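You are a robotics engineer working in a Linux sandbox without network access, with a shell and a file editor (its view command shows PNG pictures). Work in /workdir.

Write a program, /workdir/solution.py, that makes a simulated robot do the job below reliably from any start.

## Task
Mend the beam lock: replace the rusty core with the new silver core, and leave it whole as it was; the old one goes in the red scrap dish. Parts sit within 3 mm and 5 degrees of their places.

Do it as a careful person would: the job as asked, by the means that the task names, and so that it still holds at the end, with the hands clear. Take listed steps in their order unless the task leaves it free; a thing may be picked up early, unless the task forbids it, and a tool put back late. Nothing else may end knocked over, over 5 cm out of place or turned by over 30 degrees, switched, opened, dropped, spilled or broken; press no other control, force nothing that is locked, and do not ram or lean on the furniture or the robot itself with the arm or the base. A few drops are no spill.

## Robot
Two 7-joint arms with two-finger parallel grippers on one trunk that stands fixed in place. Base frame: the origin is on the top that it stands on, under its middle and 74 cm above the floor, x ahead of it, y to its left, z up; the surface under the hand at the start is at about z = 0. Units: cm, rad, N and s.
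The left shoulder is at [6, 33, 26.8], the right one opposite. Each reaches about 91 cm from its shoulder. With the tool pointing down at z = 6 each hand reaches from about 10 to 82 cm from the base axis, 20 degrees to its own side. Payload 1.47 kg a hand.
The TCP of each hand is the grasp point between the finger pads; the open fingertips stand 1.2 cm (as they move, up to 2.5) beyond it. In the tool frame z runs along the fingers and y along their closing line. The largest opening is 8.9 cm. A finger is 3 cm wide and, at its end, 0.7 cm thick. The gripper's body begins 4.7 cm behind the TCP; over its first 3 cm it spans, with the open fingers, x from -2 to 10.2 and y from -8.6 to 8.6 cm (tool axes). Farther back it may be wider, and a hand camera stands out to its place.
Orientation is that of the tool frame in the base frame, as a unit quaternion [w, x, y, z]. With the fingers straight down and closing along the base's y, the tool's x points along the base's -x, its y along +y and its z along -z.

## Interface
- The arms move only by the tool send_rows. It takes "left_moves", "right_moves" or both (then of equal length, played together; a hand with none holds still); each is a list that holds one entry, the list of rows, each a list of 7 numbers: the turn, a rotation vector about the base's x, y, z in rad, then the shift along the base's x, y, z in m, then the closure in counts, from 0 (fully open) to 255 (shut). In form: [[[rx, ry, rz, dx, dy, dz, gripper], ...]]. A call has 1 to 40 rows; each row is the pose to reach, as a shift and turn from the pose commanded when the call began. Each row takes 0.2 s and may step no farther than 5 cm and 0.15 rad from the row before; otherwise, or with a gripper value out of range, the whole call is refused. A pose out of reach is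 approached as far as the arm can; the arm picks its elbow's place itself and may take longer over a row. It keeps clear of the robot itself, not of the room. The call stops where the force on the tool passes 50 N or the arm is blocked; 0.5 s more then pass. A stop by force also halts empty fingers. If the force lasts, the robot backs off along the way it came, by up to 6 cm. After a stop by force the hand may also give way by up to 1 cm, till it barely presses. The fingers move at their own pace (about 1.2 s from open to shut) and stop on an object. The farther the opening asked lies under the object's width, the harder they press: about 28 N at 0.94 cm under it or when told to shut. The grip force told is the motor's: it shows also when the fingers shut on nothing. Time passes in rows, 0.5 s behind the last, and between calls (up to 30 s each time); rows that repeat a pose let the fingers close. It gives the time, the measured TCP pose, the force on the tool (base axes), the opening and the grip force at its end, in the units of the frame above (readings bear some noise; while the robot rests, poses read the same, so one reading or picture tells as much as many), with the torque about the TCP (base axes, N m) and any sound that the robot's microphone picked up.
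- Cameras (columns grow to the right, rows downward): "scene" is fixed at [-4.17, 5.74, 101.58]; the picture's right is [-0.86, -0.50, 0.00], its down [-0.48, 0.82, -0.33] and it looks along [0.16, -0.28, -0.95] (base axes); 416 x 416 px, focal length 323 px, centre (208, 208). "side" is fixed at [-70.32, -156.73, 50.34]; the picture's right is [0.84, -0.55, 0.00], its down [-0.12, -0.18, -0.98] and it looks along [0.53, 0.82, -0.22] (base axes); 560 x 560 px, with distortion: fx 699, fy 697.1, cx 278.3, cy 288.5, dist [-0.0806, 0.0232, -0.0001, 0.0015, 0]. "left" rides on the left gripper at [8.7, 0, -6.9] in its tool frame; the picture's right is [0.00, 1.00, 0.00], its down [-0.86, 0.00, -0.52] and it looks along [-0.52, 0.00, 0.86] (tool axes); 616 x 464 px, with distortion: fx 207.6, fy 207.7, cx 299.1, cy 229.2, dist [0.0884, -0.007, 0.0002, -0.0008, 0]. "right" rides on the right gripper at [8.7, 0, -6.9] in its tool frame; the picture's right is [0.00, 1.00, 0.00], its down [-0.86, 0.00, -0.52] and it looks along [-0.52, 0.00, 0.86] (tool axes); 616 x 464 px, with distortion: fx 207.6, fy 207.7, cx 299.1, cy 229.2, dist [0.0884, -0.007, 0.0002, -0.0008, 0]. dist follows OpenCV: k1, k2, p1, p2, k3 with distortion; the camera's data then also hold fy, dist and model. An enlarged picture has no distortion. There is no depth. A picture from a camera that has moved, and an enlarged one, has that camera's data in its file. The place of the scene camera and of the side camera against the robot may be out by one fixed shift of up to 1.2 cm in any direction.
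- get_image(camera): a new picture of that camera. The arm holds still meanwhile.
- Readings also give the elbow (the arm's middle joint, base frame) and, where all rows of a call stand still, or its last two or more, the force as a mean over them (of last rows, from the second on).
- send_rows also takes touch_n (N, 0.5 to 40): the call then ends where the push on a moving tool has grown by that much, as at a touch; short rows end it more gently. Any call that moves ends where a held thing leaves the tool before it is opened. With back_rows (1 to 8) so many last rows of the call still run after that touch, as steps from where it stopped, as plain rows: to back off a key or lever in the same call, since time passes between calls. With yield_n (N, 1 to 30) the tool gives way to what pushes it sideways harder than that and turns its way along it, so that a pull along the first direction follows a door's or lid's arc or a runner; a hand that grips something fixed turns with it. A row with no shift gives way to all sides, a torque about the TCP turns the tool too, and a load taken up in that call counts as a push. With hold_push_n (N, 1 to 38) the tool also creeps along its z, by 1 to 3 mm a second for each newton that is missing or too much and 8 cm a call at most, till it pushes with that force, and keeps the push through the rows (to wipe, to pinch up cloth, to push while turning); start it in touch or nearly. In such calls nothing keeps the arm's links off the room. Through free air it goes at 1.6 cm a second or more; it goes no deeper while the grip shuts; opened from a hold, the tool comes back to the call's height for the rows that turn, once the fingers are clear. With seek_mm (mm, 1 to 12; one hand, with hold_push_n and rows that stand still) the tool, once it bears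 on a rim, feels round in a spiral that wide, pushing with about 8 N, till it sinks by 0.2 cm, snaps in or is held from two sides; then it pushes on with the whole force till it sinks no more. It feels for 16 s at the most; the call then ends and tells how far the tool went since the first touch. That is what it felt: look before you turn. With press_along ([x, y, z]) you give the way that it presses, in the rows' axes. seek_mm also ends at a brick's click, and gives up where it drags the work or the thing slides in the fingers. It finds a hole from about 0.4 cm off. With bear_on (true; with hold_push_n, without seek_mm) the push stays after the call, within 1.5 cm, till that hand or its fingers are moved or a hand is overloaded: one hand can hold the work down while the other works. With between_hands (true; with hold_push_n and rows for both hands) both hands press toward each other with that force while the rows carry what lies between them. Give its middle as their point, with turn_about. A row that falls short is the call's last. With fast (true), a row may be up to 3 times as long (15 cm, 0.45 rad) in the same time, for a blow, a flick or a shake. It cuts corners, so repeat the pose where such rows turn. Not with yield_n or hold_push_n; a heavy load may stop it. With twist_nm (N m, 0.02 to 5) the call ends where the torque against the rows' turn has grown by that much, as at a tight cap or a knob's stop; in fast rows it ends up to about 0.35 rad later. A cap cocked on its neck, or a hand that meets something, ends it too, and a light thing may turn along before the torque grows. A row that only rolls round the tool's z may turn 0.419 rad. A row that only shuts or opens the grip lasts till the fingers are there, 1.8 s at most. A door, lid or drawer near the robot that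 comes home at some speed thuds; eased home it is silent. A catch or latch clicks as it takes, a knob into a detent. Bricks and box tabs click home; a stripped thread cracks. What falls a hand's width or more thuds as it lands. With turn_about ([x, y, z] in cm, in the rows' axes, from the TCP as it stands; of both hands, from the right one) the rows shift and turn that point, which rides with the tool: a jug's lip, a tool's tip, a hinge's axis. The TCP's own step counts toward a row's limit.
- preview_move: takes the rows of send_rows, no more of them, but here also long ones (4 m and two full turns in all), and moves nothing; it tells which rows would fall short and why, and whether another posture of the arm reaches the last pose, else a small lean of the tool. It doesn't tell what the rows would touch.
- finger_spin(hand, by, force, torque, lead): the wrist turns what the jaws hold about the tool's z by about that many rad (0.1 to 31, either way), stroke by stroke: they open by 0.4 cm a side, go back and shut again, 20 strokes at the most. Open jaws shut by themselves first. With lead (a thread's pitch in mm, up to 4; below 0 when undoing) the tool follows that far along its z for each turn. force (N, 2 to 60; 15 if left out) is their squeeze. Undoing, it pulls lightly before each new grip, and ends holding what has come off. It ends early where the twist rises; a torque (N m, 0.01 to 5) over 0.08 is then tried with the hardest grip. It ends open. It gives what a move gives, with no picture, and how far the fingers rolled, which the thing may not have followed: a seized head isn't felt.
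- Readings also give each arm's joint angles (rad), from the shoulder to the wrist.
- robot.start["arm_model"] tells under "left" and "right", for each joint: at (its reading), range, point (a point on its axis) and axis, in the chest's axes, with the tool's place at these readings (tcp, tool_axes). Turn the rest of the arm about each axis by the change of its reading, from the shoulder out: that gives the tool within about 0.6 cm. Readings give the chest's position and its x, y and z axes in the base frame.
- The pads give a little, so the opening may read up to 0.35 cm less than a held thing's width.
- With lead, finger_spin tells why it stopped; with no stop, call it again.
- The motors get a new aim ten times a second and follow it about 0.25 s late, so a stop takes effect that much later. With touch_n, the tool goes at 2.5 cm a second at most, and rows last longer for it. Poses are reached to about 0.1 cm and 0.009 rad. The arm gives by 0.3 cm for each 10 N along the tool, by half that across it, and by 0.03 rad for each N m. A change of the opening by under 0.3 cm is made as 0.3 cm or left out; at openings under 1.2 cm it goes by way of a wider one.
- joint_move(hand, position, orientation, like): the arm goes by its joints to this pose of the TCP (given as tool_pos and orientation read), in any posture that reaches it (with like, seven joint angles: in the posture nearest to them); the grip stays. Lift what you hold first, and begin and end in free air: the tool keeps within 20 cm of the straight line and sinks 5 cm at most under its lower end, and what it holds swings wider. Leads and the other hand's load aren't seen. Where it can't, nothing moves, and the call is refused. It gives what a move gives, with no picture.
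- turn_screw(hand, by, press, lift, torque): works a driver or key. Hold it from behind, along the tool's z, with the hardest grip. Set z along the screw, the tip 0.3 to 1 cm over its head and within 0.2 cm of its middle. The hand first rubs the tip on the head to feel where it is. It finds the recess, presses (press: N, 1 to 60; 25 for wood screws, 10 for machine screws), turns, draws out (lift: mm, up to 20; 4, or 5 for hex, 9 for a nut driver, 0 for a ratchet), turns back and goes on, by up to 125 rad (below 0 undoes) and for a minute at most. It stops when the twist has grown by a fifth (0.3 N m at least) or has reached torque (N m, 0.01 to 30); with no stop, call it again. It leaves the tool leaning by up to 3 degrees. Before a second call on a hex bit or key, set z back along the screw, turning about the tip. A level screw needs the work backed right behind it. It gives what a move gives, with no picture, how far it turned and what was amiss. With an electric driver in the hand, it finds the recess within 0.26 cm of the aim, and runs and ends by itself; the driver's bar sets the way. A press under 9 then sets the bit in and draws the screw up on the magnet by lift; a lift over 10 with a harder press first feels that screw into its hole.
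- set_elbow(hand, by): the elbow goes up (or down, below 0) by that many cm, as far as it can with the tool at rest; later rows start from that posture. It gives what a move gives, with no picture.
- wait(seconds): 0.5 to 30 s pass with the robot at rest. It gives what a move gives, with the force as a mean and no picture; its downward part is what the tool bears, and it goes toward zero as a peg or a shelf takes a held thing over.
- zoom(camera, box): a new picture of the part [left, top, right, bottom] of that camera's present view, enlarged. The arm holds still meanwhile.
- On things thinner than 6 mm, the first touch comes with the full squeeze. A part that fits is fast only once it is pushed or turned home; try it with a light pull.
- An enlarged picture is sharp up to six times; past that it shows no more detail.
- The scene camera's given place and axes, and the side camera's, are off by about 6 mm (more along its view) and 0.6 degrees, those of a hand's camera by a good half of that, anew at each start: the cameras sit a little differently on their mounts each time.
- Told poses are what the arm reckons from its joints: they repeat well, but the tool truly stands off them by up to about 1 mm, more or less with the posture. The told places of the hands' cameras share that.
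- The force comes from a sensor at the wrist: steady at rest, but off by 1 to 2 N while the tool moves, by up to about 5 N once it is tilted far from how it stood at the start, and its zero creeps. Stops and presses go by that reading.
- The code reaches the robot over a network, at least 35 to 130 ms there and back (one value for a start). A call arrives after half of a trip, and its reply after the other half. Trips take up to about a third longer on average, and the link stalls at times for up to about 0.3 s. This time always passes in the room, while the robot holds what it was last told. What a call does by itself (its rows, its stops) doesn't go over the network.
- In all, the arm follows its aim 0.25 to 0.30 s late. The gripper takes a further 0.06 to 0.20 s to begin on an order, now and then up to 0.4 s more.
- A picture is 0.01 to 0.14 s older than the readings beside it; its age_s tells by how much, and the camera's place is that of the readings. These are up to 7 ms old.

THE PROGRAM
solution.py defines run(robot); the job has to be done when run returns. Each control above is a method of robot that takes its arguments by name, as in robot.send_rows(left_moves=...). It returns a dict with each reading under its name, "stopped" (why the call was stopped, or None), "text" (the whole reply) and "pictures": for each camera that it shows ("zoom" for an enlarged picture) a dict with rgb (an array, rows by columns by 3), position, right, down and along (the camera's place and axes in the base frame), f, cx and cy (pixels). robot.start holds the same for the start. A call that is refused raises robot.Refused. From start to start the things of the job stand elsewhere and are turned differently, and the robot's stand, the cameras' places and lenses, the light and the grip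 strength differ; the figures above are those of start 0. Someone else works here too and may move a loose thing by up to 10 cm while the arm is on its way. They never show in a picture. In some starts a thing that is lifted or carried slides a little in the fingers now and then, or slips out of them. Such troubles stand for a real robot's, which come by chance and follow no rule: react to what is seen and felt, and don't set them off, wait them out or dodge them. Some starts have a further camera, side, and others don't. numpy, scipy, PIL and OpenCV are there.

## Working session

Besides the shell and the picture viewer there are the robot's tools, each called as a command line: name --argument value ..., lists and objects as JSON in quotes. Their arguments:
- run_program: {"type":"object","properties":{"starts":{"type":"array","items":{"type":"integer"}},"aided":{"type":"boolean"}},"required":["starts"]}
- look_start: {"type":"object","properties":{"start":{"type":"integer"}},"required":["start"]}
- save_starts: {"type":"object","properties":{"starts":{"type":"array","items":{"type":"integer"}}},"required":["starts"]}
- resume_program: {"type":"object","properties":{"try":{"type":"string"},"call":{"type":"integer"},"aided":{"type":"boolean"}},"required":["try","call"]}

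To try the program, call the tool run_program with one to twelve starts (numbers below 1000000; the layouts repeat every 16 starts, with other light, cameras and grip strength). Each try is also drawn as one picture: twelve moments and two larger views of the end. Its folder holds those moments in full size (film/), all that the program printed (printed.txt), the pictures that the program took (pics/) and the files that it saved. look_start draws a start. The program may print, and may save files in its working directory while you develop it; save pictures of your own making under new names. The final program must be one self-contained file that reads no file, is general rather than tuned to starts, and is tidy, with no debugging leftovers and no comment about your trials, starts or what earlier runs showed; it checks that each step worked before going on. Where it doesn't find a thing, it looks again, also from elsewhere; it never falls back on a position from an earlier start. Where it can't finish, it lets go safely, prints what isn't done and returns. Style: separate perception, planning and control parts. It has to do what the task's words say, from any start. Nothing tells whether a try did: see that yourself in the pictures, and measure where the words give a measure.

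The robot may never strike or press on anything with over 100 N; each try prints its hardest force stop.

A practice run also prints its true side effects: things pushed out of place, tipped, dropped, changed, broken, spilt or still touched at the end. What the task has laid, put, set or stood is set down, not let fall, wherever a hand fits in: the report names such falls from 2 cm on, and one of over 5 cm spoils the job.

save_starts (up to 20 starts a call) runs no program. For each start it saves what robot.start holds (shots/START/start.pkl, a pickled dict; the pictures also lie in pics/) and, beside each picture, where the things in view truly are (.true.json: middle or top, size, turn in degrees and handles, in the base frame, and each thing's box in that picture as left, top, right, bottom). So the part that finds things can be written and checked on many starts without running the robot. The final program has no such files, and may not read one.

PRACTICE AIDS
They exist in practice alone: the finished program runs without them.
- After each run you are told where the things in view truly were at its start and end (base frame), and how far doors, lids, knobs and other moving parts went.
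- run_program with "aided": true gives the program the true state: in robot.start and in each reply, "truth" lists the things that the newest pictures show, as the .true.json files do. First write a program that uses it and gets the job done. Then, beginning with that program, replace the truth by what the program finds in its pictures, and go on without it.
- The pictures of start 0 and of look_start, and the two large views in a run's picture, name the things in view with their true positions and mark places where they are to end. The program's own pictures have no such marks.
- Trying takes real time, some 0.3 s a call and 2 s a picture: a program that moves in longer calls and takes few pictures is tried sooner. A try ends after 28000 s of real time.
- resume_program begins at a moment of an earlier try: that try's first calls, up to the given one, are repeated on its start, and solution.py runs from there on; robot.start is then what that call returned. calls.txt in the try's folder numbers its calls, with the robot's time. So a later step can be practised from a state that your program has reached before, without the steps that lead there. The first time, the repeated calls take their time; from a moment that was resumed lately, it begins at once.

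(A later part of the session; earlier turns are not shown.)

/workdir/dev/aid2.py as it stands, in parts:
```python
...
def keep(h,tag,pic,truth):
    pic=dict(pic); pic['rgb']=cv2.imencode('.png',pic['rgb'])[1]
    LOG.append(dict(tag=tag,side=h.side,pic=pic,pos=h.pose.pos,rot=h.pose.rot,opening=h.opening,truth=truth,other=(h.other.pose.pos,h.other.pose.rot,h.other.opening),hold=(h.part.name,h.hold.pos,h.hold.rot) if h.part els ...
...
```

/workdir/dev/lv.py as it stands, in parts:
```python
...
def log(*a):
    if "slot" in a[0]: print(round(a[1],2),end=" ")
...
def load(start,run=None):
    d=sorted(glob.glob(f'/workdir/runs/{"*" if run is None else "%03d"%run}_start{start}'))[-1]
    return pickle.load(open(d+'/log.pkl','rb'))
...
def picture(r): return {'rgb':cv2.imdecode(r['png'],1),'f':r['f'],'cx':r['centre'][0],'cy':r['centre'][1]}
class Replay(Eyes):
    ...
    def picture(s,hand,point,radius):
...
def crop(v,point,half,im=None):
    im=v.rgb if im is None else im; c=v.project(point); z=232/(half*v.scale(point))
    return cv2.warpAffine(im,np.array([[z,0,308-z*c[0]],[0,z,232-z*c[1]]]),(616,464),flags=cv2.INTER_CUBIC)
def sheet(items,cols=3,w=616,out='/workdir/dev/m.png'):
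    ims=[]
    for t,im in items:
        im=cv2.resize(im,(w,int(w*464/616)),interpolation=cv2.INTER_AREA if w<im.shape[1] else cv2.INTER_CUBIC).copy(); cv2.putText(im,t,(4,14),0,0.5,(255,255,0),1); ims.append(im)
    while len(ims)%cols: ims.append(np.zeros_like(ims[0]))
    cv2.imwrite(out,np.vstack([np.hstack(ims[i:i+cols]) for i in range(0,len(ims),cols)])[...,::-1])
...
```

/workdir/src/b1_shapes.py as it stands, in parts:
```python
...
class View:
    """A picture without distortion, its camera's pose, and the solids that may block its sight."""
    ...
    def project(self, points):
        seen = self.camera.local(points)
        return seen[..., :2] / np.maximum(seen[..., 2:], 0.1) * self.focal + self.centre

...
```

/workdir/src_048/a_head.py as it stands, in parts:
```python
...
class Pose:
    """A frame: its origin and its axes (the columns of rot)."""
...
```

View /workdir/dev/m.png

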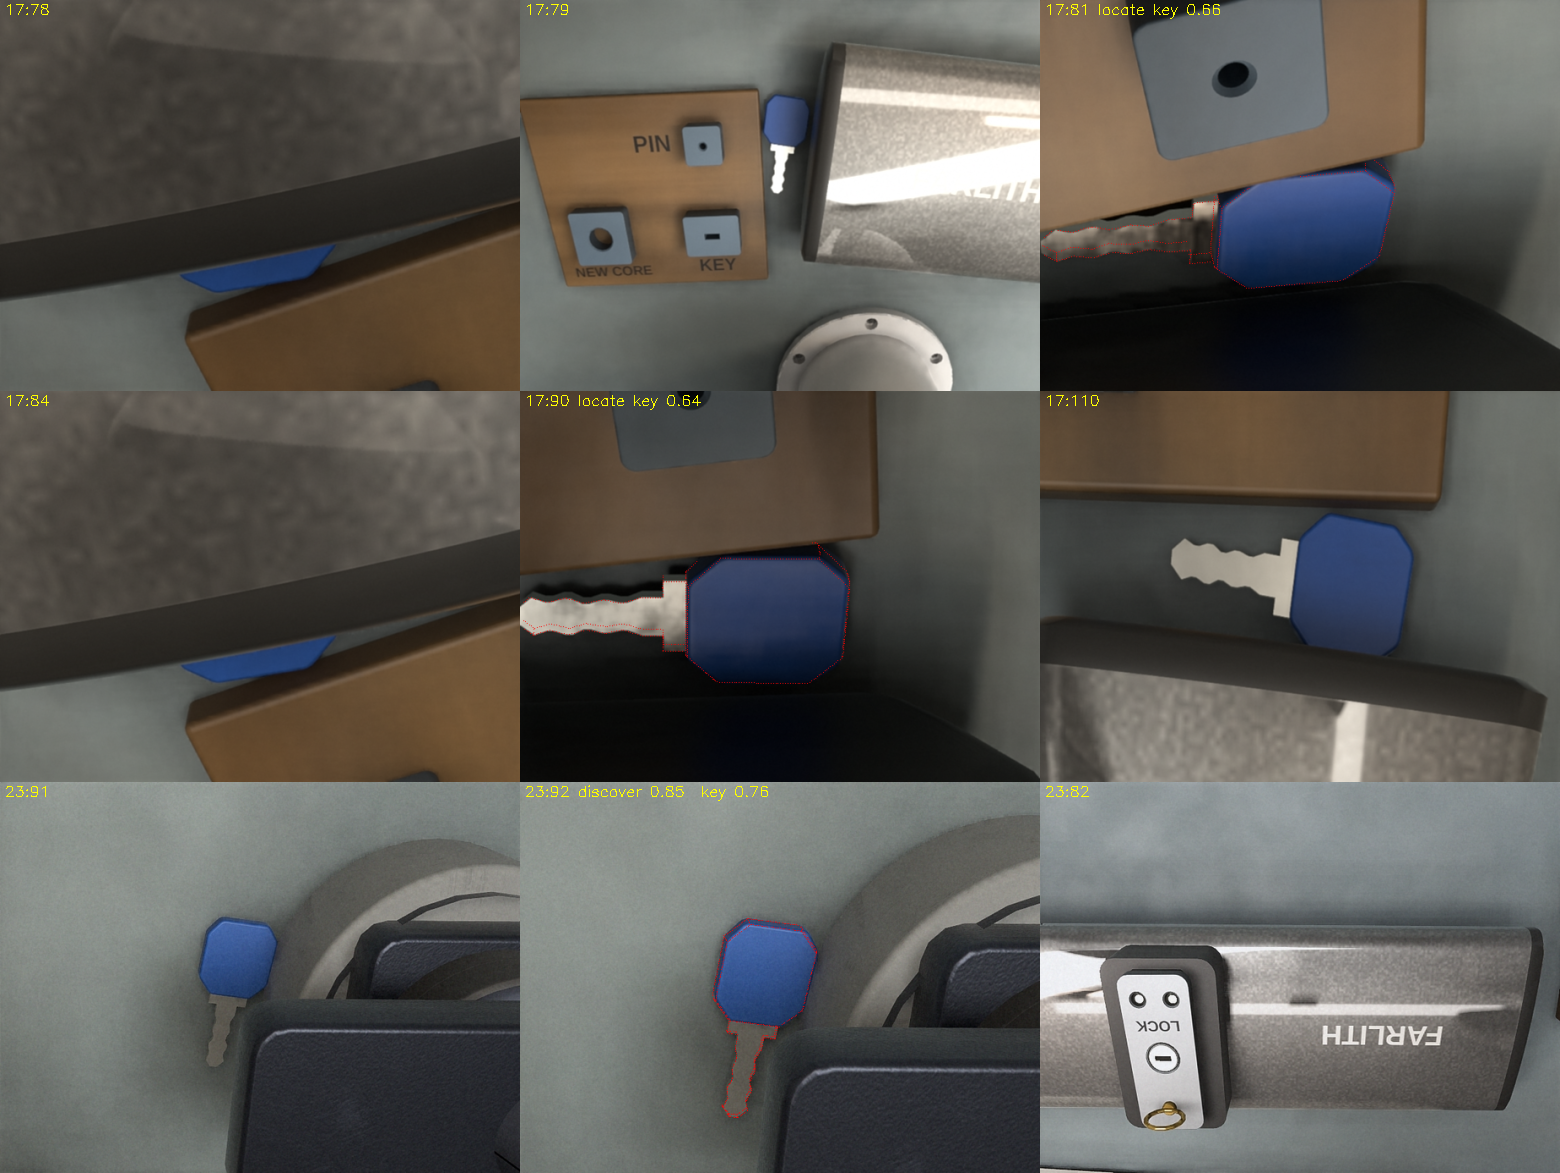

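```bash
cd /workdir/dev; python - <<'E'
from lv import *
import glob
items=[];keep=[]
for d in sorted(glob.glob('/workdir/runs/05[1]*')+glob.glob('/workdir/runs/049*')):
    L=pickle.load(open(d+'/log.pkl','rb'))
    for i,r in enumerate(L):
        v=View(picture(r),Pose(*r['camera']))
        P=np.array([[0,0,0],[5,0,8],[5,4,0],[5,-4,0.],[0,0,10]]); px=v.project(P)
        if np.all((px>20)&(px<[596,444])) and all(np.linalg.norm(v.camera.pos-k)>8 for k in keep):
            keep.append(v.camera.pos); items.append((f"{d[-2:]}:{i} {v.camera.pos.round()}",crop(v,np.array([2,0,5.]),11)))
print(len(items),[t for t,_ in items]); sheet(items[:9],3,540)
E
```

```text
0 []Traceback (most recent call last):
  File "<stdin>", line 11, in <module>
  File "/workdir/dev/lv.py", line 60, in sheet
    cv2.imwrite(out,np.vstack([np.hstack(ims[i:i+cols]) for i in range(0,len(ims),cols)])[...,::-1])
                    ~~~~~~~~~^^^^^^^^^^^^^^^^^^^^^^^^^^^^^^^^^^^^^^^^^^^^^^^^^^^^^^^^^^^^
    return _nx.concatenate(arrs, 0, dtype=dtype, casting=casting)
           ~~~~~~~~~~~~~~~^^^^^^^^^^^^^^^^^^^^^^^^^^^^^^^^^^^^^^^
ValueError: need at least one array to concatenate
```

View /workdir/dev/m.png

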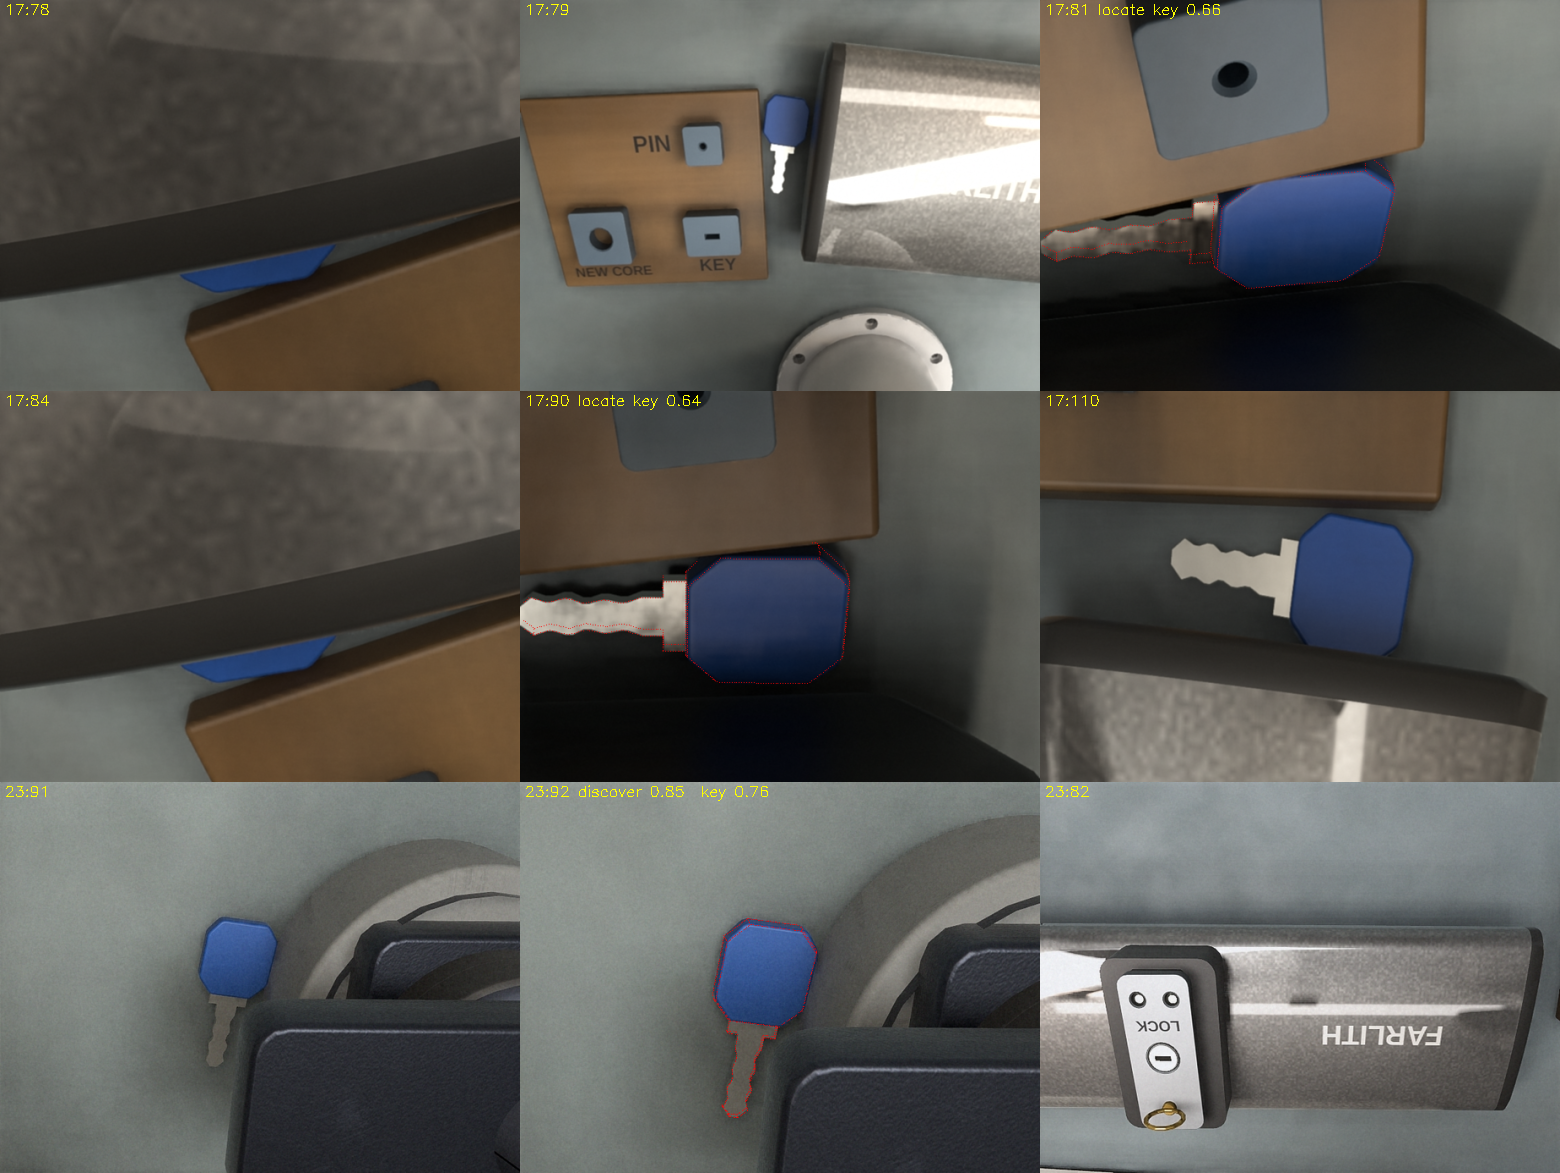

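```bash
cd /workdir; ls; ls src dev runs | head -150; wc -l src/*
```

```text
dev
log.txt
pics
replies.txt
runs
shots
solution.py
src
src_024
src_031
src_033
src_041
src_043
src_047
src_048
start0
dev:
aid.py
aid2.py
base.py
build.sh
bx.py
bx2.py
cal1.py
cal2.py
cal3.py
carve.py
carve2.py
chg.py
chk239.py
col.py
col2.py
cores.pkl
delta0L.npy
drop.py
drop2.py
e1.py
e10.py
e11.py
e12.py
e13.py
e14.py
e15.py
e16.py
e2.py
e3.py
e4.py
e5.py
e6.py
e7.py
e8.py
e9.py
ed.py
edge.py
exp_chg.py
exp_drag.py
exp_flip.py
exp_foot.py
exp_jm.py
exp_pl.py
exp_res.py
exp_u.py
final.py
fix5.py
force.py
hook.py
jm.py
jm2.pkl
jm2.py
jm3.py
jm4.py
kin0.py
lay.py
lay2.py
leash.py
lg.sh
lg2.py
lock1.py
log5.pkl
lv.py
m.png
m1.png
m2.png
meet.py
mk_exp.py
mk_res.py
mont.py
ov.py
pin1.py
pin2.py
pp.py
pr.py
pr2.py
probe.py
pv.py
reach.py
reach2.py
rest.py
scenes0.png
scenes1.png
show.py
showlog.py
sol_028.py
state.py
swing.py
t1.py
t10.py
t2.py
t3.py
t4.py
t5.py
t6.py
t7.py
t8.py
t9.py
tab.py
tune.py
util.py
wall.py
wall2.py
x.py
y.py
z1.py
z2.py

runs:
002_start0
003_start0
004_start0
005_start0
006_start0
007_start0
008_start0
009_start0
010_start0
011_start0
012_start0
013_start112
013_start128
013_start16
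013_start32
013_start48
013_start64
013_start80
013_start96
014_start15
014_start5
015_start0
016_start11
016_start13
016_start15
016_start6
017_start0
018_start0
019_start160
019_start161
019_start162
019_start163
019_start164
019_start165
019_start166
019_start167
020_start168
020_start169
020_start170
020_start171
    89 src/a_head.py
   265 src/b1_shapes.py
   117 src/b2_models.py
   496 src/b3_scene.py
   608 src/c_plan.py
   285 src/d_control.py
   526 src/e_job.py
  2386 total
```

```bash
cd /workdir; cat src/c_plan.py
```

```text
# =============================================================================
# Planning
# =============================================================================

# The arm stretched upward, from its shoulder: a point on each joint's axis, and the TCP.
JOINT_POINTS = np.array([[0, 0, 0], [0, 0, 0], [0, 0, 0], [5.25, 0, 29.3],
                         [-2.5, 0, 63.55], [-2.5, 0, 63.55], [-10.1, 0, 73.25]])
STRETCHED_TOOL = Pose([-10.1, 0, 88.23], np.diag([-1.0, -1.0, 1.0]))

# Balls that cover the stretched right arm (the left is its mirror image): link, x, y, z, radius.
ARM_BALLS = np.array(
    [[0, 0, 0, z, 5.2] for z in (-24, -20, -16, -12)]
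    + [[1, 0, -0.5, -8, 5.2], [1, 0, -1, -4, 5.2], [1, 0, -1.5, 0, 5.4], [1, 0, 3, 0, 5.2]]
    + [[2, 0, 8, 0, 5.4], [2, 0, 8.3, 5, 5.2], [2, 0, 8.3, 10, 5.4], [2, 0, 3, 10, 5.2], [2, 0, -0.5, 10, 5.2],
       [2, 0, 0, 15, 5]]
    + [[3, 0, 0, 20, 5], [3, 2.5, 1.5, 25, 5], [3, 5.25, 3, 29.3, 5], [3, 5.25, -2, 29.3, 5]]
    + [[4, 5.25, -6.5, 29.3, 5], [4, 1.5, -7, 34, 4.6], [4, -2.5, -6.5, 38.5, 4.8], [4, -2.5, -0.5, 38.5, 4.8],
       [4, -2.5, 0, 43, 4.6]]
    + [[5, -2.5, 0, 48, 4.5], [5, -2.5, -3.5, 53, 3.6], [5, -2.5, -6, 58, 3.4], [5, -2.5, -5.5, 63.55, 4]]
    + [[6, -2.5, 1.5, 63.55, 4.4], [6, -6.3, 0.5, 64, 4.4], [6, -10.1, 0, 64.5, 4.4], [6, -10.1, 0, 68.5, 4.2]])

# Balls that cover the gripper's body and its camera, in the tool frame: x, y, z, radius.
HAND_BALLS = np.array([[0, 0, -15.5, 4.2], [0, 0, -12, 4.2], [0, -1.5, -9, 3.6], [0, 1.5, -9, 3.6],
                       [5, 0, -10, 2.6], [8.5, -1.6, -7.7, 2.3], [8.5, 1.6, -7.7, 2.3]])


def finger_balls(opening):
    """Balls that cover the two fingers and their links, in the tool frame."""
    half, tip = opening / 2, fingertip(opening)
    one = [[0, 3.2 + 0.35 * half, -6, 2.0], [0, 1.9 + 0.85 * half, tip - 5.2, 1.9], [0, half + 0.6, tip - 3, 1.5]]
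    one += [[x, half + 0.35, tip - 0.6, 0.6] for x in (-1, 0, 1)]
    return np.vstack([one, np.multiply(one, [1, -1, 1, 1])])


class Hold(enum.Enum):
    """How a part sits in a hand."""
    HEAD = "ready to be fitted"
    END = "so that the other hand can take it by its head"
    BODY = "only good for moving it"


@dataclass
class Plan:
    """A way to take a lying part, or to shove it."""
    rank: float = -np.inf       # about 0 for a plain grip
    poses: list = ()            # of the tool, from above the part on
    opening: float = 0
    hold: Hold = None           # None for a shove
    side: str = None


SPARE_OPENING = 1.0
HOVER = 6.0


def crowding(room):
    """How much a small gap around the gripper, or an overlap, lowers the rank of a pose."""
    return min(room - 0.2, 0) + 5 * min(room, 0)


def approach(tool, height=HOVER):
    return [tool.shifted(height * UP), tool]


def plumb(tool, over):
    """The pose of the tool nearest to a given one that points straight down, over a point."""
    return Pose([over[0], over[1], tool.pos[2]], spin(UP, (tool @ Pose(rot=DOWN)).yaw) @ DOWN)


def arch(begin, end, turn, bow, rise):
    """Poses in short steps from one to another: up, across with a turn and a bow away from the robot, and down."""
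    top = max(begin.pos[2], end.pos[2]) + rise
    first, last = (np.r_[pose.pos[:2], top] for pose in (begin, end))

    def shares(length, angle=0.0):
        return np.linspace(0, 1, 1 + int(np.ceil(max(length / 2.5, angle / 0.13))))[1:]

    return ([begin] + [begin.shifted(share * (first - begin.pos)) for share in shares(top - begin.pos[2])]
            + [Pose(first + share * (last - first) + bow * np.sin(np.pi * share) * X, spin(turn, share) @ begin.rot)
               for share in shares(np.linalg.norm(last - first) + 2 * bow, np.linalg.norm(turn))]
            + [end.shifted((1 - share) * (last - end.pos)) for share in shares(top - end.pos[2])])


class Kinematics:
    """Forward and inverse kinematics of one arm."""

    def __init__(self, start, side):
        model = start["arm_model"][side]
        self.shoulder = np.add(start["chest position"], model["point"][0])
        self.sense = np.sign(model["axis"][0][2])
        self.axes = [Y if k % 2 else UP * self.sense for k in range(7)]
        self.low, self.high = np.array(model["range"]).T

    def frames(self, joints):
        """How each link has moved from the stretched arm, for many postures: turns and shifts."""
        joints = np.atleast_2d(joints)
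        turns, shifts = [np.tile(np.eye(3), (len(joints), 1, 1))], [np.tile(self.shoulder, (len(joints), 1))]
        for axis, point, angle in zip(self.axes, JOINT_POINTS, joints.T):
            turn = turns[-1] @ spin(axis, angle)
            shifts.append(shifts[-1] + turns[-1] @ point - turn @ point)
            turns.append(turn)
        return np.stack(turns, 1), np.stack(shifts, 1)

    def tool(self, joints):
        turns, shifts = self.frames(joints)
        return Pose(shifts[0, 7], turns[0, 7]) @ STRETCHED_TOOL

    def tcp(self, joints):
        turns, shifts = self.frames(joints)
        return turns[:, 7] @ STRETCHED_TOOL.pos + shifts[:, 7]

    def draw_in(self, joints, low, high):
        """A posture near a given one, well within the joints' ranges, that has the TCP in a box."""
        for _ in range(5):
            joints = np.clip(joints, self.low + 0.15, self.high - 0.15)
            place, *moved = self.tcp(np.vstack([joints, joints + 1e-4 * np.eye(7)]))
            off = np.clip(place, low, high) - place
            if np.abs(off).max() < 0.5:
                break
            joints = joints + np.linalg.pinv((moved - place).T[off != 0] / 1e-4) @ off[off != 0]
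        return np.clip(joints, self.low + 0.15, self.high - 0.15)

    def balls(self, joints, opening, load=None):
        """Centres (posture, ball, xyz), radii and links of the balls that cover the arm."""
        hand = np.vstack([HAND_BALLS, finger_balls(opening), np.reshape([] if load is None else load, (-1, 4))])
        links = np.r_[ARM_BALLS[:, 0], np.full(len(hand), 7)].astype(int)
        points = np.vstack([ARM_BALLS[:, 1:4] * [1, self.sense, 1], STRETCHED_TOOL(hand[:, :3])])
        turns, shifts = self.frames(joints)
        centres = np.einsum("nbij,bj->nbi", turns[:, links], points) + shifts[:, links]
        return centres, np.r_[ARM_BALLS[:, 4], hand[:, 3]], links

    def postures(self, pose, step=0.05):
        """All postures within the joints' ranges that reach a pose, sampled over the last joint."""
        q7 = np.arange(self.low[6], self.high[6], step)
        link6 = pose.rot @ STRETCHED_TOOL.rot.T @ spin(self.axes[6], -q7)
        reach = pose.pos + link6 @ (JOINT_POINTS[5] - STRETCHED_TOOL.pos) - self.shoulder
        upper, fore = JOINT_POINTS[3], JOINT_POINTS[5] - JOINT_POINTS[3]
        cosine = ((reach ** 2).sum(1) - upper @ upper - fore @ fore) / (2 * np.linalg.norm(upper) * np.linalg.norm(fore))
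        keep = np.abs(cosine) < 1
        if not keep.any():
            return np.zeros((0, 7))
        q7, link6, along = q7[keep], link6[keep], unit(reach[keep])
        q4 = np.arccos(cosine[keep]) + np.arctan2(upper[0], upper[2]) - np.arctan2(fore[0], fore[2])
        bend = spin(Y, q4)
        own_along = unit(upper + bend @ fore)
        own_across = np.cross(Y, own_along)
        # The elbow swings about the line to the wrist until the forearm is square to joint 6.
        axis6 = link6[:, :, 1]
        lean = (axis6 * along).sum(1)
        first = axis6 - lean[:, None] * along
        size = np.linalg.norm(first, axis=1) + 1e-9
        first /= size[:, None]
        cosine = -lean * (bend[:, :, 2] * own_along).sum(1) / (size * (bend[:, :, 2] * own_across).sum(1))
        sine = np.sqrt(np.maximum(1 - cosine ** 2, 0))
        found = []
        for swing, flip in itertools.product((1, -1), (1, -1)):
            across = cosine[:, None] * first + swing * sine[:, None] * np.cross(along, first)
            link3 = (np.stack([along, across, np.cross(along, across)], 2)
                     @ np.stack([own_along, own_across, np.cross(own_along, own_across)], 1))
            wrist = np.swapaxes(link3 @ bend, 1, 2) @ link6
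            joints = np.c_[self.sense * np.arctan2(flip * link3[:, 1, 2], flip * link3[:, 0, 2]),
                           flip * np.arccos(np.clip(link3[:, 2, 2], -1, 1)),
                           self.sense * np.arctan2(flip * link3[:, 2, 1], -flip * link3[:, 2, 0]), q4,
                           self.sense * np.arctan2(-wrist[:, 0, 1], wrist[:, 1, 1]),
                           np.arctan2(-wrist[:, 2, 0], wrist[:, 2, 2]), q7]
            found.append(joints[(np.abs(cosine) <= 1) & (self.slack(joints) > 0)])
        return np.vstack(found)

    def slack(self, joints):
        """The least distance of any joint from an end of its range."""
        return np.minimum(joints - self.low, self.high - joints).min(-1)

    def follow(self, joints, pose):
        """Where many postures end when they go to a pose with the least joint motion.

        Also gives how freely each can move there (the Jacobian's least singular value)."""
        joints = np.array(joints, float)
        for _ in range(40):
            turns, shifts = self.frames(joints)
            tcp = turns[:, 7] @ STRETCHED_TOOL.pos + shifts[:, 7]
            left = np.c_[pose.pos - tcp, 25 * rotvec(pose.rot @ np.swapaxes(turns[:, 7] @ STRETCHED_TOOL.rot, 1, 2))]
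            axes = np.einsum("nkij,kj->nki", turns[:, :7], np.array(self.axes))
            points = np.einsum("nkij,kj->nki", turns[:, :7], JOINT_POINTS) + shifts[:, :7]
            rates = np.concatenate([np.cross(axes, tcp[:, None] - points), 25 * axes], 2)
            square = np.swapaxes(rates, 1, 2) @ rates
            size = np.linalg.norm(left, axis=1)
            if np.percentile(size, 90) < 0.01:
                break
            left *= np.minimum(1, 2.5 / (size + 1e-9))[:, None]
            joints += (rates @ np.linalg.solve(square + 0.3 * np.eye(6), left[..., None]))[..., 0]
        freedom = np.sqrt(np.maximum(np.linalg.eigvalsh(square)[:, 0], 0))
        return joints, np.where(size < 0.1, freedom, 0)


class Room:
    """The space that the arms may use, and the boxes in it that they keep clear of."""

    def __init__(self, scene):
        self.scene = scene
        self.low, self.high = np.array([-35.0, -70.0, 0.0]), np.array([68.0, 49.0, 88.0])
        self.fixed = [box([-2, 0, 6], [9.5, 3.5, 6]),       # the camera mast and its foot
                      box([0, 0, 45], [2.2, 2.2, 45], Pose([0, 0, 10], spin(Y, -0.245)))]

    def widen(self, points, by):
        """Takes the space to either side of some points as free of walls."""
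        sideways = np.reshape(points, (-1, 3))[:, 1]
        self.low[1], self.high[1] = min(self.low[1], sideways.min() - by), max(self.high[1], sideways.max() + by)

    def to_things(self, points, parts=True, but=None):
        """How far each point is from the nearest box."""
        boxes = self.fixed + [(thing.pose @ frame, half) for thing in self.scene.standing(but)
                              if parts or not isinstance(thing, Part) for frame, half in thing.boxes]
        if self.scene.leaflet.pose is None:
            boxes.append(box([50, 0, 14], [20, 100, 14]))    # what hasn't been seen yet
        least = np.inf
        for frame, half in boxes:
            out = np.abs(frame.local(points)) - half
            least = np.minimum(least, np.linalg.norm(np.maximum(out, 0), axis=-1) + np.minimum(out.max(-1), 0))
        return least

    def to_bounds(self, points):
        """How far each point is from the bounds, along each axis."""
        return np.minimum(points - self.low, self.high - points)

    def distance(self, points, parts):
        """How far each point is from the bounds and from the nearest box."""
        return np.minimum(self.to_bounds(points).min(-1), self.to_things(points, parts))


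class Planner:
    """Chooses postures, and joint paths between them."""

    # Raised and pointing ahead, with the shoulder's bulge turned away from the work.
    REST = np.array([2.4, 0.35, -2.4, 1.75, 0.0, 1.55, 0.0])
    TRUNK_MARGIN = 1.5      # the robot keeps its hands this far from its columns and shoulders
    MEETINGS = np.array([[28, 0, 15], [28, 0, 22], [30, 0, 30], [36, 0, 36]])

    def __init__(self, start, room):
        self.arms = {side: Kinematics(start, side) for side in SIDES}
        self.room = room
        self.random = np.random.default_rng(0)
        self.dead_ends = []     # (side, pose) that an arm has failed to get to
        self.misses = []        # poses at which the fingers have failed to get hold of a part

    def clearance(self, side, joints, opening, other=None, load=None):
        """The least gap of each posture to the room, to the arm itself and to the other arm.

        Without a load (balls in the tool frame) the fingers are at work and may touch things."""
        arm = self.arms[side]
        centres, radii, links = arm.balls(joints, opening, load)
        other_joints, other_opening = other or (self.REST, 0.0)
        theirs, their_radii, their_links = self.arms[other_side(side)].balls(other_joints, other_opening)
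        their_radii = their_radii + self.TRUNK_MARGIN * (their_links <= 2)

        def least_gap(one, one_radii, two, two_radii):
            square = (one ** 2).sum(-1)[:, :, None] + (two ** 2).sum(-1)[:, None] - 2 * one @ np.swapaxes(two, 1, 2)
            return (np.sqrt(np.maximum(square, 0)) - one_radii[:, None] - two_radii).min((1, 2))

        travelling = load is not None
        body = (links > 1) & ((radii > 1.6) | travelling)
        gaps = [(self.room.distance(centres[:, body], travelling) - radii[body]).min(1) * (1 if travelling else 2),
                least_gap(centres[:, body], radii[body], theirs, their_radii)]
        for near, far, margin in ((links <= 2, links >= 5, self.TRUNK_MARGIN), (links == 0, links == 4, 0),
                                  ((links == 3) | (links == 4), links == 7, 0), (links == 5, links == 7, -2)):
            gaps.append(least_gap(centres[:, near], radii[near], centres[:, far], radii[far]) - margin)
        return np.min(gaps, 0)

    def rate(self, side, joints, poses, opening, other):
        """Takes postures through some poses. Gives where they end, and their merits: -1 for those of no use."""
        arm, joints, merit = self.arms[side], np.array(joints), np.ones(len(joints))
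        for pose in poses:
            alive = merit > -0.2
            if alive.any():
                there, freedom = arm.follow(joints[alive], pose)
                joints[alive] = there
                merit[alive] = np.min([merit[alive], self.clearance(side, there, opening, other) / 5, (freedom - 1.5) / 7,
                                       arm.slack(there) / 0.35, (1.7 - np.abs(there[:, 1])) / 0.7], 0)
        for pose in (pose for one, pose in self.dead_ends if one == side and poses):
            distance, angle = poses[0].gap(pose)
            if distance < 9 and poses[0].rot[:, 2] @ pose.rot[:, 2] > 0.97:
< truncated lines 283-368 >
...     way = grown[-1] + partner[::-1]
                    return self.shorten(way[::-1] if attempt % 2 else way, clear)
                if grow(waiting, aim) is None:
                    break
        return None

    def shorten(self, way, clear):
        for _ in range(60):
            if len(way) < 3:
                break
            i, j = np.sort(self.random.choice(len(way) - 1, 2, replace=False))
            a, b = (way[k] + self.random.random() * (way[k + 1] - way[k]) for k in (i, j))
            if clear(a, b):
                way = way[:i + 1] + [a, b] + way[j + 1:]
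        short, k = [way[0]], 0
        while k < len(way) - 1:
            k = next(j for j in range(len(way) - 1, k, -1) if j == k + 1 or clear(way[k], way[j]))
            short.append(way[k])
        return short

    # ---- grips and places

    def elbow_room(self, part, tool, opening):
        """The least gap between the things around a part and a gripper at it."""
        edges = gripper_shape(round(min(opening, FULL_OPENING), 1)).points
        balls = np.vstack([np.c_[edges, np.zeros(len(edges))], HAND_BALLS + [0, 0, 0, 0.5]])
        centres = tool(balls[:, :3]) + 0.15 * UP
        return (np.minimum(self.room.to_things(centres, but=part), centres[:, 2] + 0.2) - balls[:, 3]).min()

    def openness(self, points, but=None):
        """How far each point is from the things and from the walls."""
        return np.minimum(self.room.to_things(points, but=but), self.room.to_bounds(points)[:, :2].min(1))

    def cramp(self, points):
        """How far each point lies within the zone around an arm's column where the hands are hindered."""
        return np.max([15 - np.linalg.norm((points - arm.shoulder)[..., :2], axis=-1) for arm in self.arms.values()], 0).clip(0)

    def blindness(self, tool, point):
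        """How much of the place around a point the lock and the leaflet hide from the camera of a tool at a pose."""
        scene = self.room.scene
        hulls = BEAM_SHAPE.at(scene.lock.pose).hulls + LEAFLET_SHAPE.at(scene.leaflet.pose).hulls
        return hidden(circle(1.5, max(point[2], 0.4), *point[:2]), tool(Eyes.MOUNT.pos), hulls).mean()

    def missed(self, tool):
        """How often the fingers have failed at about this pose."""
        return sum(old.gap(tool)[0] < 1 and abs(old.rot[:, 1] @ tool.rot[:, 1]) > 0.9 for old in self.misses)

    def best_in_reach(self, plans, part):
        """The best of some plans with the arm that serves it best. A hard reach lowers the rank, as does a poor sight."""
        plans, best = [replace(plan, rank=plan.rank - 0.5 * self.blindness(plan.poses[0], part.middle)) for plan in plans], Plan()
        for plan, side in itertools.product(sorted(plans, key=lambda plan: -plan.rank), SIDES):
            if plan.rank < best.rank:
                break
            merit = self.merit(side, plan.poses, plan.opening)
            rank = plan.rank + 4 * min(merit - 0.25, 0) + 0.05 * (merit - 1)
            if merit > -0.15 and rank > best.rank:
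                best = replace(plan, rank=rank, side=side)
        return best

    @staticmethod
    def tool_at(part, grip):
        """The tool's pose for a grip. A part that leans a little in its hole is taken from straight above."""
        tool = part.pose @ grip
        return plumb(tool, part.pose(0.8 * part.length * UP)) if part.base else tool

    def reaches(self, part, target):
        """Whether a hand can take a part by its head to a pose."""
        return any(self.merit(side, approach(target @ grip), part.width + 1.5) > 0
                   for side, grip in itertools.product(SIDES, part.grips))

    def top_grip(self, part, targets):
        """The hand and the grip that reach an upright part and go on to one of its targets best, and the poses there."""
        options, opening = [], part.width + 1.5
        for side, grip in itertools.product(SIDES, part.grips):
            poses = approach(self.tool_at(part, grip))
            if part.base is None and self.elbow_room(part, poses[-1], part.width + SPARE_OPENING) < 0:
                continue
            joints = self.starts(side, poses, opening)[0]
            for later in [approach(target @ grip) for target in targets] + [[]]:
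                there = self.merit(side, later, opening) if later else -0.5
                if len(joints) and there > -1:
                    worth = self.worth(side, joints, poses, later, opening, None).max()
                    options.append((worth + min(there, 0.4), side, grip, later))
        return max(options, key=lambda entry: entry[0])[1:] if options else None

    @staticmethod
    def loose_grips(part):
        """Ways to take a part that lies about: the tool's pose, the width, the kind of hold and the risk of a miss.

        Fingers that close askew turn the part until it lies along them."""
        points, axis = part.pose((part.outline or part.shape).points), part.pose.rot[:, 2 if part.stem else 1]
        on_end = part.round and abs(axis[2]) > 0.95
        for turn in np.arange(0, 3.1, np.pi / (8 if on_end else 16)):
            frame = Pose.level(*part.pose.pos[:2], 0, np.arctan2(axis[1], axis[0]) + turn)
            lengths, _, heights = frame.local(points).T
            middle, askew = frame.local(part.middle)[0], bool(turn and not on_end)
            if askew:
                ways = [(middle + off, 0, 2.0, Hold.BODY) for off in np.arange(-8, 9) * 0.25]
            else:
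                ways = [(along, lean, 2.0, Hold.BODY) for along in np.arange(lengths.min() - 0.2, lengths.max() + 0.7, 0.5)
                        for lean in (0, -0.45, 0.45, -0.8, 0.8)]
            if on_end and part.upside_down:
                ways += [(0, 0, part.stem - 0.2, Hold.END)]
            elif not turn and part.stem and abs(axis[2]) < 0.3:
                ways += [(part.stem - back, 0, 2.0, Hold.END) for back in (1.5, 1.8, 2.1)]
            elif not turn and not part.stem and part.upside_down:
                ways += [(along, 0, 2.0, Hold.END) for along in (-3.6, 3.6)]
            for (along, lean, depth, hold), half_turn, higher in itertools.product(ways, (0, np.pi), (0, 0.3)):
                near = heights[np.abs(lengths - along) < 1.6]
                if not len(near):
                    continue
                height = max(heights.min() + 0.1, near.min() - 0.2, near.max() - depth) + higher
                tips = (frame @ Pose([along, 0, height], spin(UP, half_turn) @ DOWN).turned(Y, lean)
                        @ Pose([1.3 * np.sign(lean), 0, 0]))
                x, y, z = tips.local(points).T
                covered, beside = y[(np.abs(x) < 1.0) & (z < -0.2)], y[(np.abs(x) < 1.8) & (z < 0.1)]
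                risk = 0.9 * abs(lean) + 0.2 * higher + (0.3 + 0.3 * abs(along - middle)) * askew + 0.04 * abs(along - middle)
                if hold is Hold.END and not higher:
                    width = part.stem_width(tips.rot[:, 1])
                    yield tips @ Pose([0, 0, -fingertip(width)]), width, hold, risk
                elif hold is Hold.BODY and len(covered) and np.ptp(beside) < FULL_OPENING - 0.4:
                    width = np.ptp(beside)      # a square grip has to have the widest part between its pads
                    if askew or np.ptp(covered) > width - 0.12:
                        yield tips @ Pose([0, beside.min() + width / 2, -fingertip(width)]), width, hold, risk

    def loose_grip(self, part, to_hand_over):
        """The best way to take a lying part; if it can be, one that lets the other hand take it over."""
        best = {}
        for tool, width, hold, risk in self.loose_grips(part):
            opening = width + SPARE_OPENING
            room = self.elbow_room(part, tool, opening)
            if room > -0.5 and width > part.thinnest + 1:       # the fingers need room all the way in
                room = min(room, *(self.elbow_room(part, tool, share * width) for share in (0.1, 0.6)))
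            rank = (crowding(room) - risk - 0.7 * self.missed(tool) - 0.02 * width
                    - 0.1 * (tool.rot[:, 0] @ part.pose.rot[:, 2] > 0.5)
                    + (hold is Hold.END and room > 0.05) * (1 if to_hand_over else 0.4))
            kind = (hold, *tool.rot.round(2).flat)
            if room > -0.5 and rank > best.get(kind, Plan()).rank:
                best[kind] = Plan(rank, approach(tool), opening, hold)
        return self.best_in_reach(best.values(), part)

    def shove(self, part):
        """The best way for shut fingers to push a part to where it has more room."""
        points, middle = part.pose((part.outline or part.shape).points[::5]), part.middle
        lowest, options = points[:, 2].min(), []
        ring = np.vstack([circle(radius, lowest + 0.5, *middle[:2]) for radius in (2, 3.5)])
        for heading, length in itertools.product(np.arange(24) * np.pi / 12, (2.5, 5)):
            frame = Pose.level(*middle[:2], lowest, heading)
            shift = length * frame.rot[:, 0]
            gain = np.subtract(*(np.clip(self.openness(ring + by, part), -0.4, 0.4).mean() - 0.1 * self.cramp(middle + by)
                                 for by in (shift, 0)))
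            in_the_way = self.room.to_things(points + np.outer(np.arange(1, 6) / 5, shift)[:, None], parts=False).min()
            if gain < 0.02 or in_the_way < -0.35 or self.room.scene.ground((middle + shift)[None], part)[0] < lowest - 1.3:
                continue
            for sideways, ahead in ((0, 0), (-0.3, 0), (0.3, 0), (0, 0.35)):
                back, some = (frame.local(points) @ [1, 0, -ahead]).min() - 0.3, []
                for quarters, aside, height in itertools.product(range(4), (0, -0.6, 0.6), (0.1, 0.5 * (middle[2] - lowest))):
                    half = (0.8, 1.5) if quarters % 2 else (1.7, 0.6)       # of the fingertips, along the way and across it
                    tips = [back - half[0], aside, height + ahead * half[0] + abs(sideways) * half[1]]
                    tool = (frame @ Pose(tips, spin(X, sideways) @ spin(Y, ahead) @ spin(UP, quarters * np.pi / 2) @ DOWN)
                            @ Pose([0, 0, -fingertip(0)]))
                    room = min(self.elbow_room(part, tool.shifted(share * shift), 0) for share in (0, 0.5, 1))
                    rank = (crowding(room) + gain + min(in_the_way, 0) + 0.1 * (quarters % 2) - 0.3 * abs(aside)
                            - abs(sideways) - ahead - 0.7 * self.missed(tool) - 0.7)
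                    some.append(Plan(rank, approach(tool) + [tool.shifted(shift + 0.3 * frame.rot[:, 0])]))
                options += sorted(some, key=lambda plan: -plan.rank)[:2]
        return self.best_in_reach(options, part)

    @staticmethod
    def slant(part, hold, tool):
        """The tool's axes for setting down a part that it has just taken, so that the part has no far way to topple."""
        upright = plumb(tool, tool.pos)
        if hold is Hold.HEAD:
            return upright.turned(Y, 0 if part.stands else 1.0).rot
        if part.stem:
            return tool.rot
        leans = [upright.turned(axis, angle).rot for axis, angle in ((Y, 1.0), (Y, 0.5), (Y, -0.5), (X, 0.7), (X, -0.7))]
        return max([tool.rot] + leans, key=lambda rot: np.abs((rot @ part.local.rot)[2, 2] + 0.01))

    def bare_spot(self, hand, radius):
        """A pose of the tool, at the slant for setting its part down, over a spot with room for a radius around it."""
        spots = grid(60, 2) + [0, self.room.scene.lock.pose.pos[1], 0]
        spots = spots[(spots[:, 0] > 12) & (spots[:, 0] < 48)]
        lack = np.maximum(radius + 2 - self.openness(spots + 0.5 * UP), self.cramp(spots))
        cost = np.linalg.norm((spots - hand.pose.pos)[:, :2], axis=1) + 15 * lack
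        options, tried = [], []
        for k in np.argsort(cost):
            if len(tried) < 12 and all(np.linalg.norm(spots[k] - old) > 5 for old in tried):
                tried.append(spots[k])
                for yaw in np.array([0, 1, -1, 2, -2, 3, -3, 4]) * np.pi / 4:
                    tool = Pose(spots[k] + 2.7 * UP, spin(UP, yaw) @ hand.slant)
                    options.append((self.ease(hand, approach(tool)) - 0.005 * cost[k] - 0.02 * abs(yaw), tool))
                    if options[-1][0] > 0.9 - 0.005 * cost[k]:
                        return tool
        return max(options, key=lambda entry: entry[0])[1]

    def lookout(self, point, height, hands):
        """A hand and a pose of its tool from which its camera looks down on a point."""
        options = []
        for away in (0, 6, 12):
            place = np.r_[point[:2] + away * unit(np.subtract([27, 0], point[:2]) + 1e-6), height]
            for hand, yaw in itertools.product(hands, np.arange(4) * np.pi / 2):
                tool = Pose(place, spin(UP, yaw) @ DOWN)
                options.append((self.ease(hand, [tool]) - self.blindness(tool, point) - 0.03 * away - 0.01 * yaw
                                - 0.002 * np.linalg.norm(place - hand.pose.pos), hand, tool))
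            if max(entry[0] for entry in options) > 0.75:
                break
        return max(options, key=lambda entry: entry[0])[1:]

    def second_look(self, hand, point):
        """A pose of the tool, turned from its present one, from which its camera sees a point from another side."""
        return max((hand.aim.turned(UP, turn) for turn in (-1.5, 1.5, -0.9, 0.9)),
                   key=lambda tool: self.ease(hand, [tool]) - self.blindness(tool, point) + 0.4 * tool.gap(hand.aim)[1])

    def offer(self, giver):
        """The tool's pose for holding a part out to the other hand, with both tools leaning about alike."""
        part, options = giver.part, []
        theirs = -part.local.rot[:, 2]
        apart = unit(UP - theirs)
        up = 0.3 * X * (theirs[2] < -0.8) - (UP + theirs)
        up, aside = unit(up - apart * (up @ apart)), apart * (1 if giver.side == "right" else -1)
        for k, (place, lean) in enumerate(itertools.product(self.MEETINGS, (0, -0.5, 0.5))):
            rot = spin(Y, lean) @ np.array([np.cross(aside, up), aside, up])
            tool = Pose(place - rot @ part.local.pos, rot)
            grip = self.head_grip(part, tool)
            options.append((self.ease(giver, [tool]) + 2 * min(self.merit(
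                giver.other.side, [grip @ Pose([0, 0, -5]), grip], part.width + 1.3), 0.5) - 0.02 * k, tool))
            if options[-1][0] > 1.7:
                break
        return max(options, key=lambda entry: entry[0])[1]

    @staticmethod
    def head_grip(part, giver, near=None):
        """How to take the head of a part that a tool at a pose holds out: with the camera away from that tool."""
        tools = [giver @ part.local @ grip for grip in part.grips]
        if part.round:
            away = tools[0].rot.T @ giver.rot[:, 2]
            return tools[0].turned(UP, np.arctan2(away[1], away[0]))
        if near:
            return min(tools, key=lambda tool: tool.gap(near)[1])
        return max(tools, key=lambda tool: tool.rot[:, 0] @ (X + UP + 3 * giver.rot[:, 2]))
```

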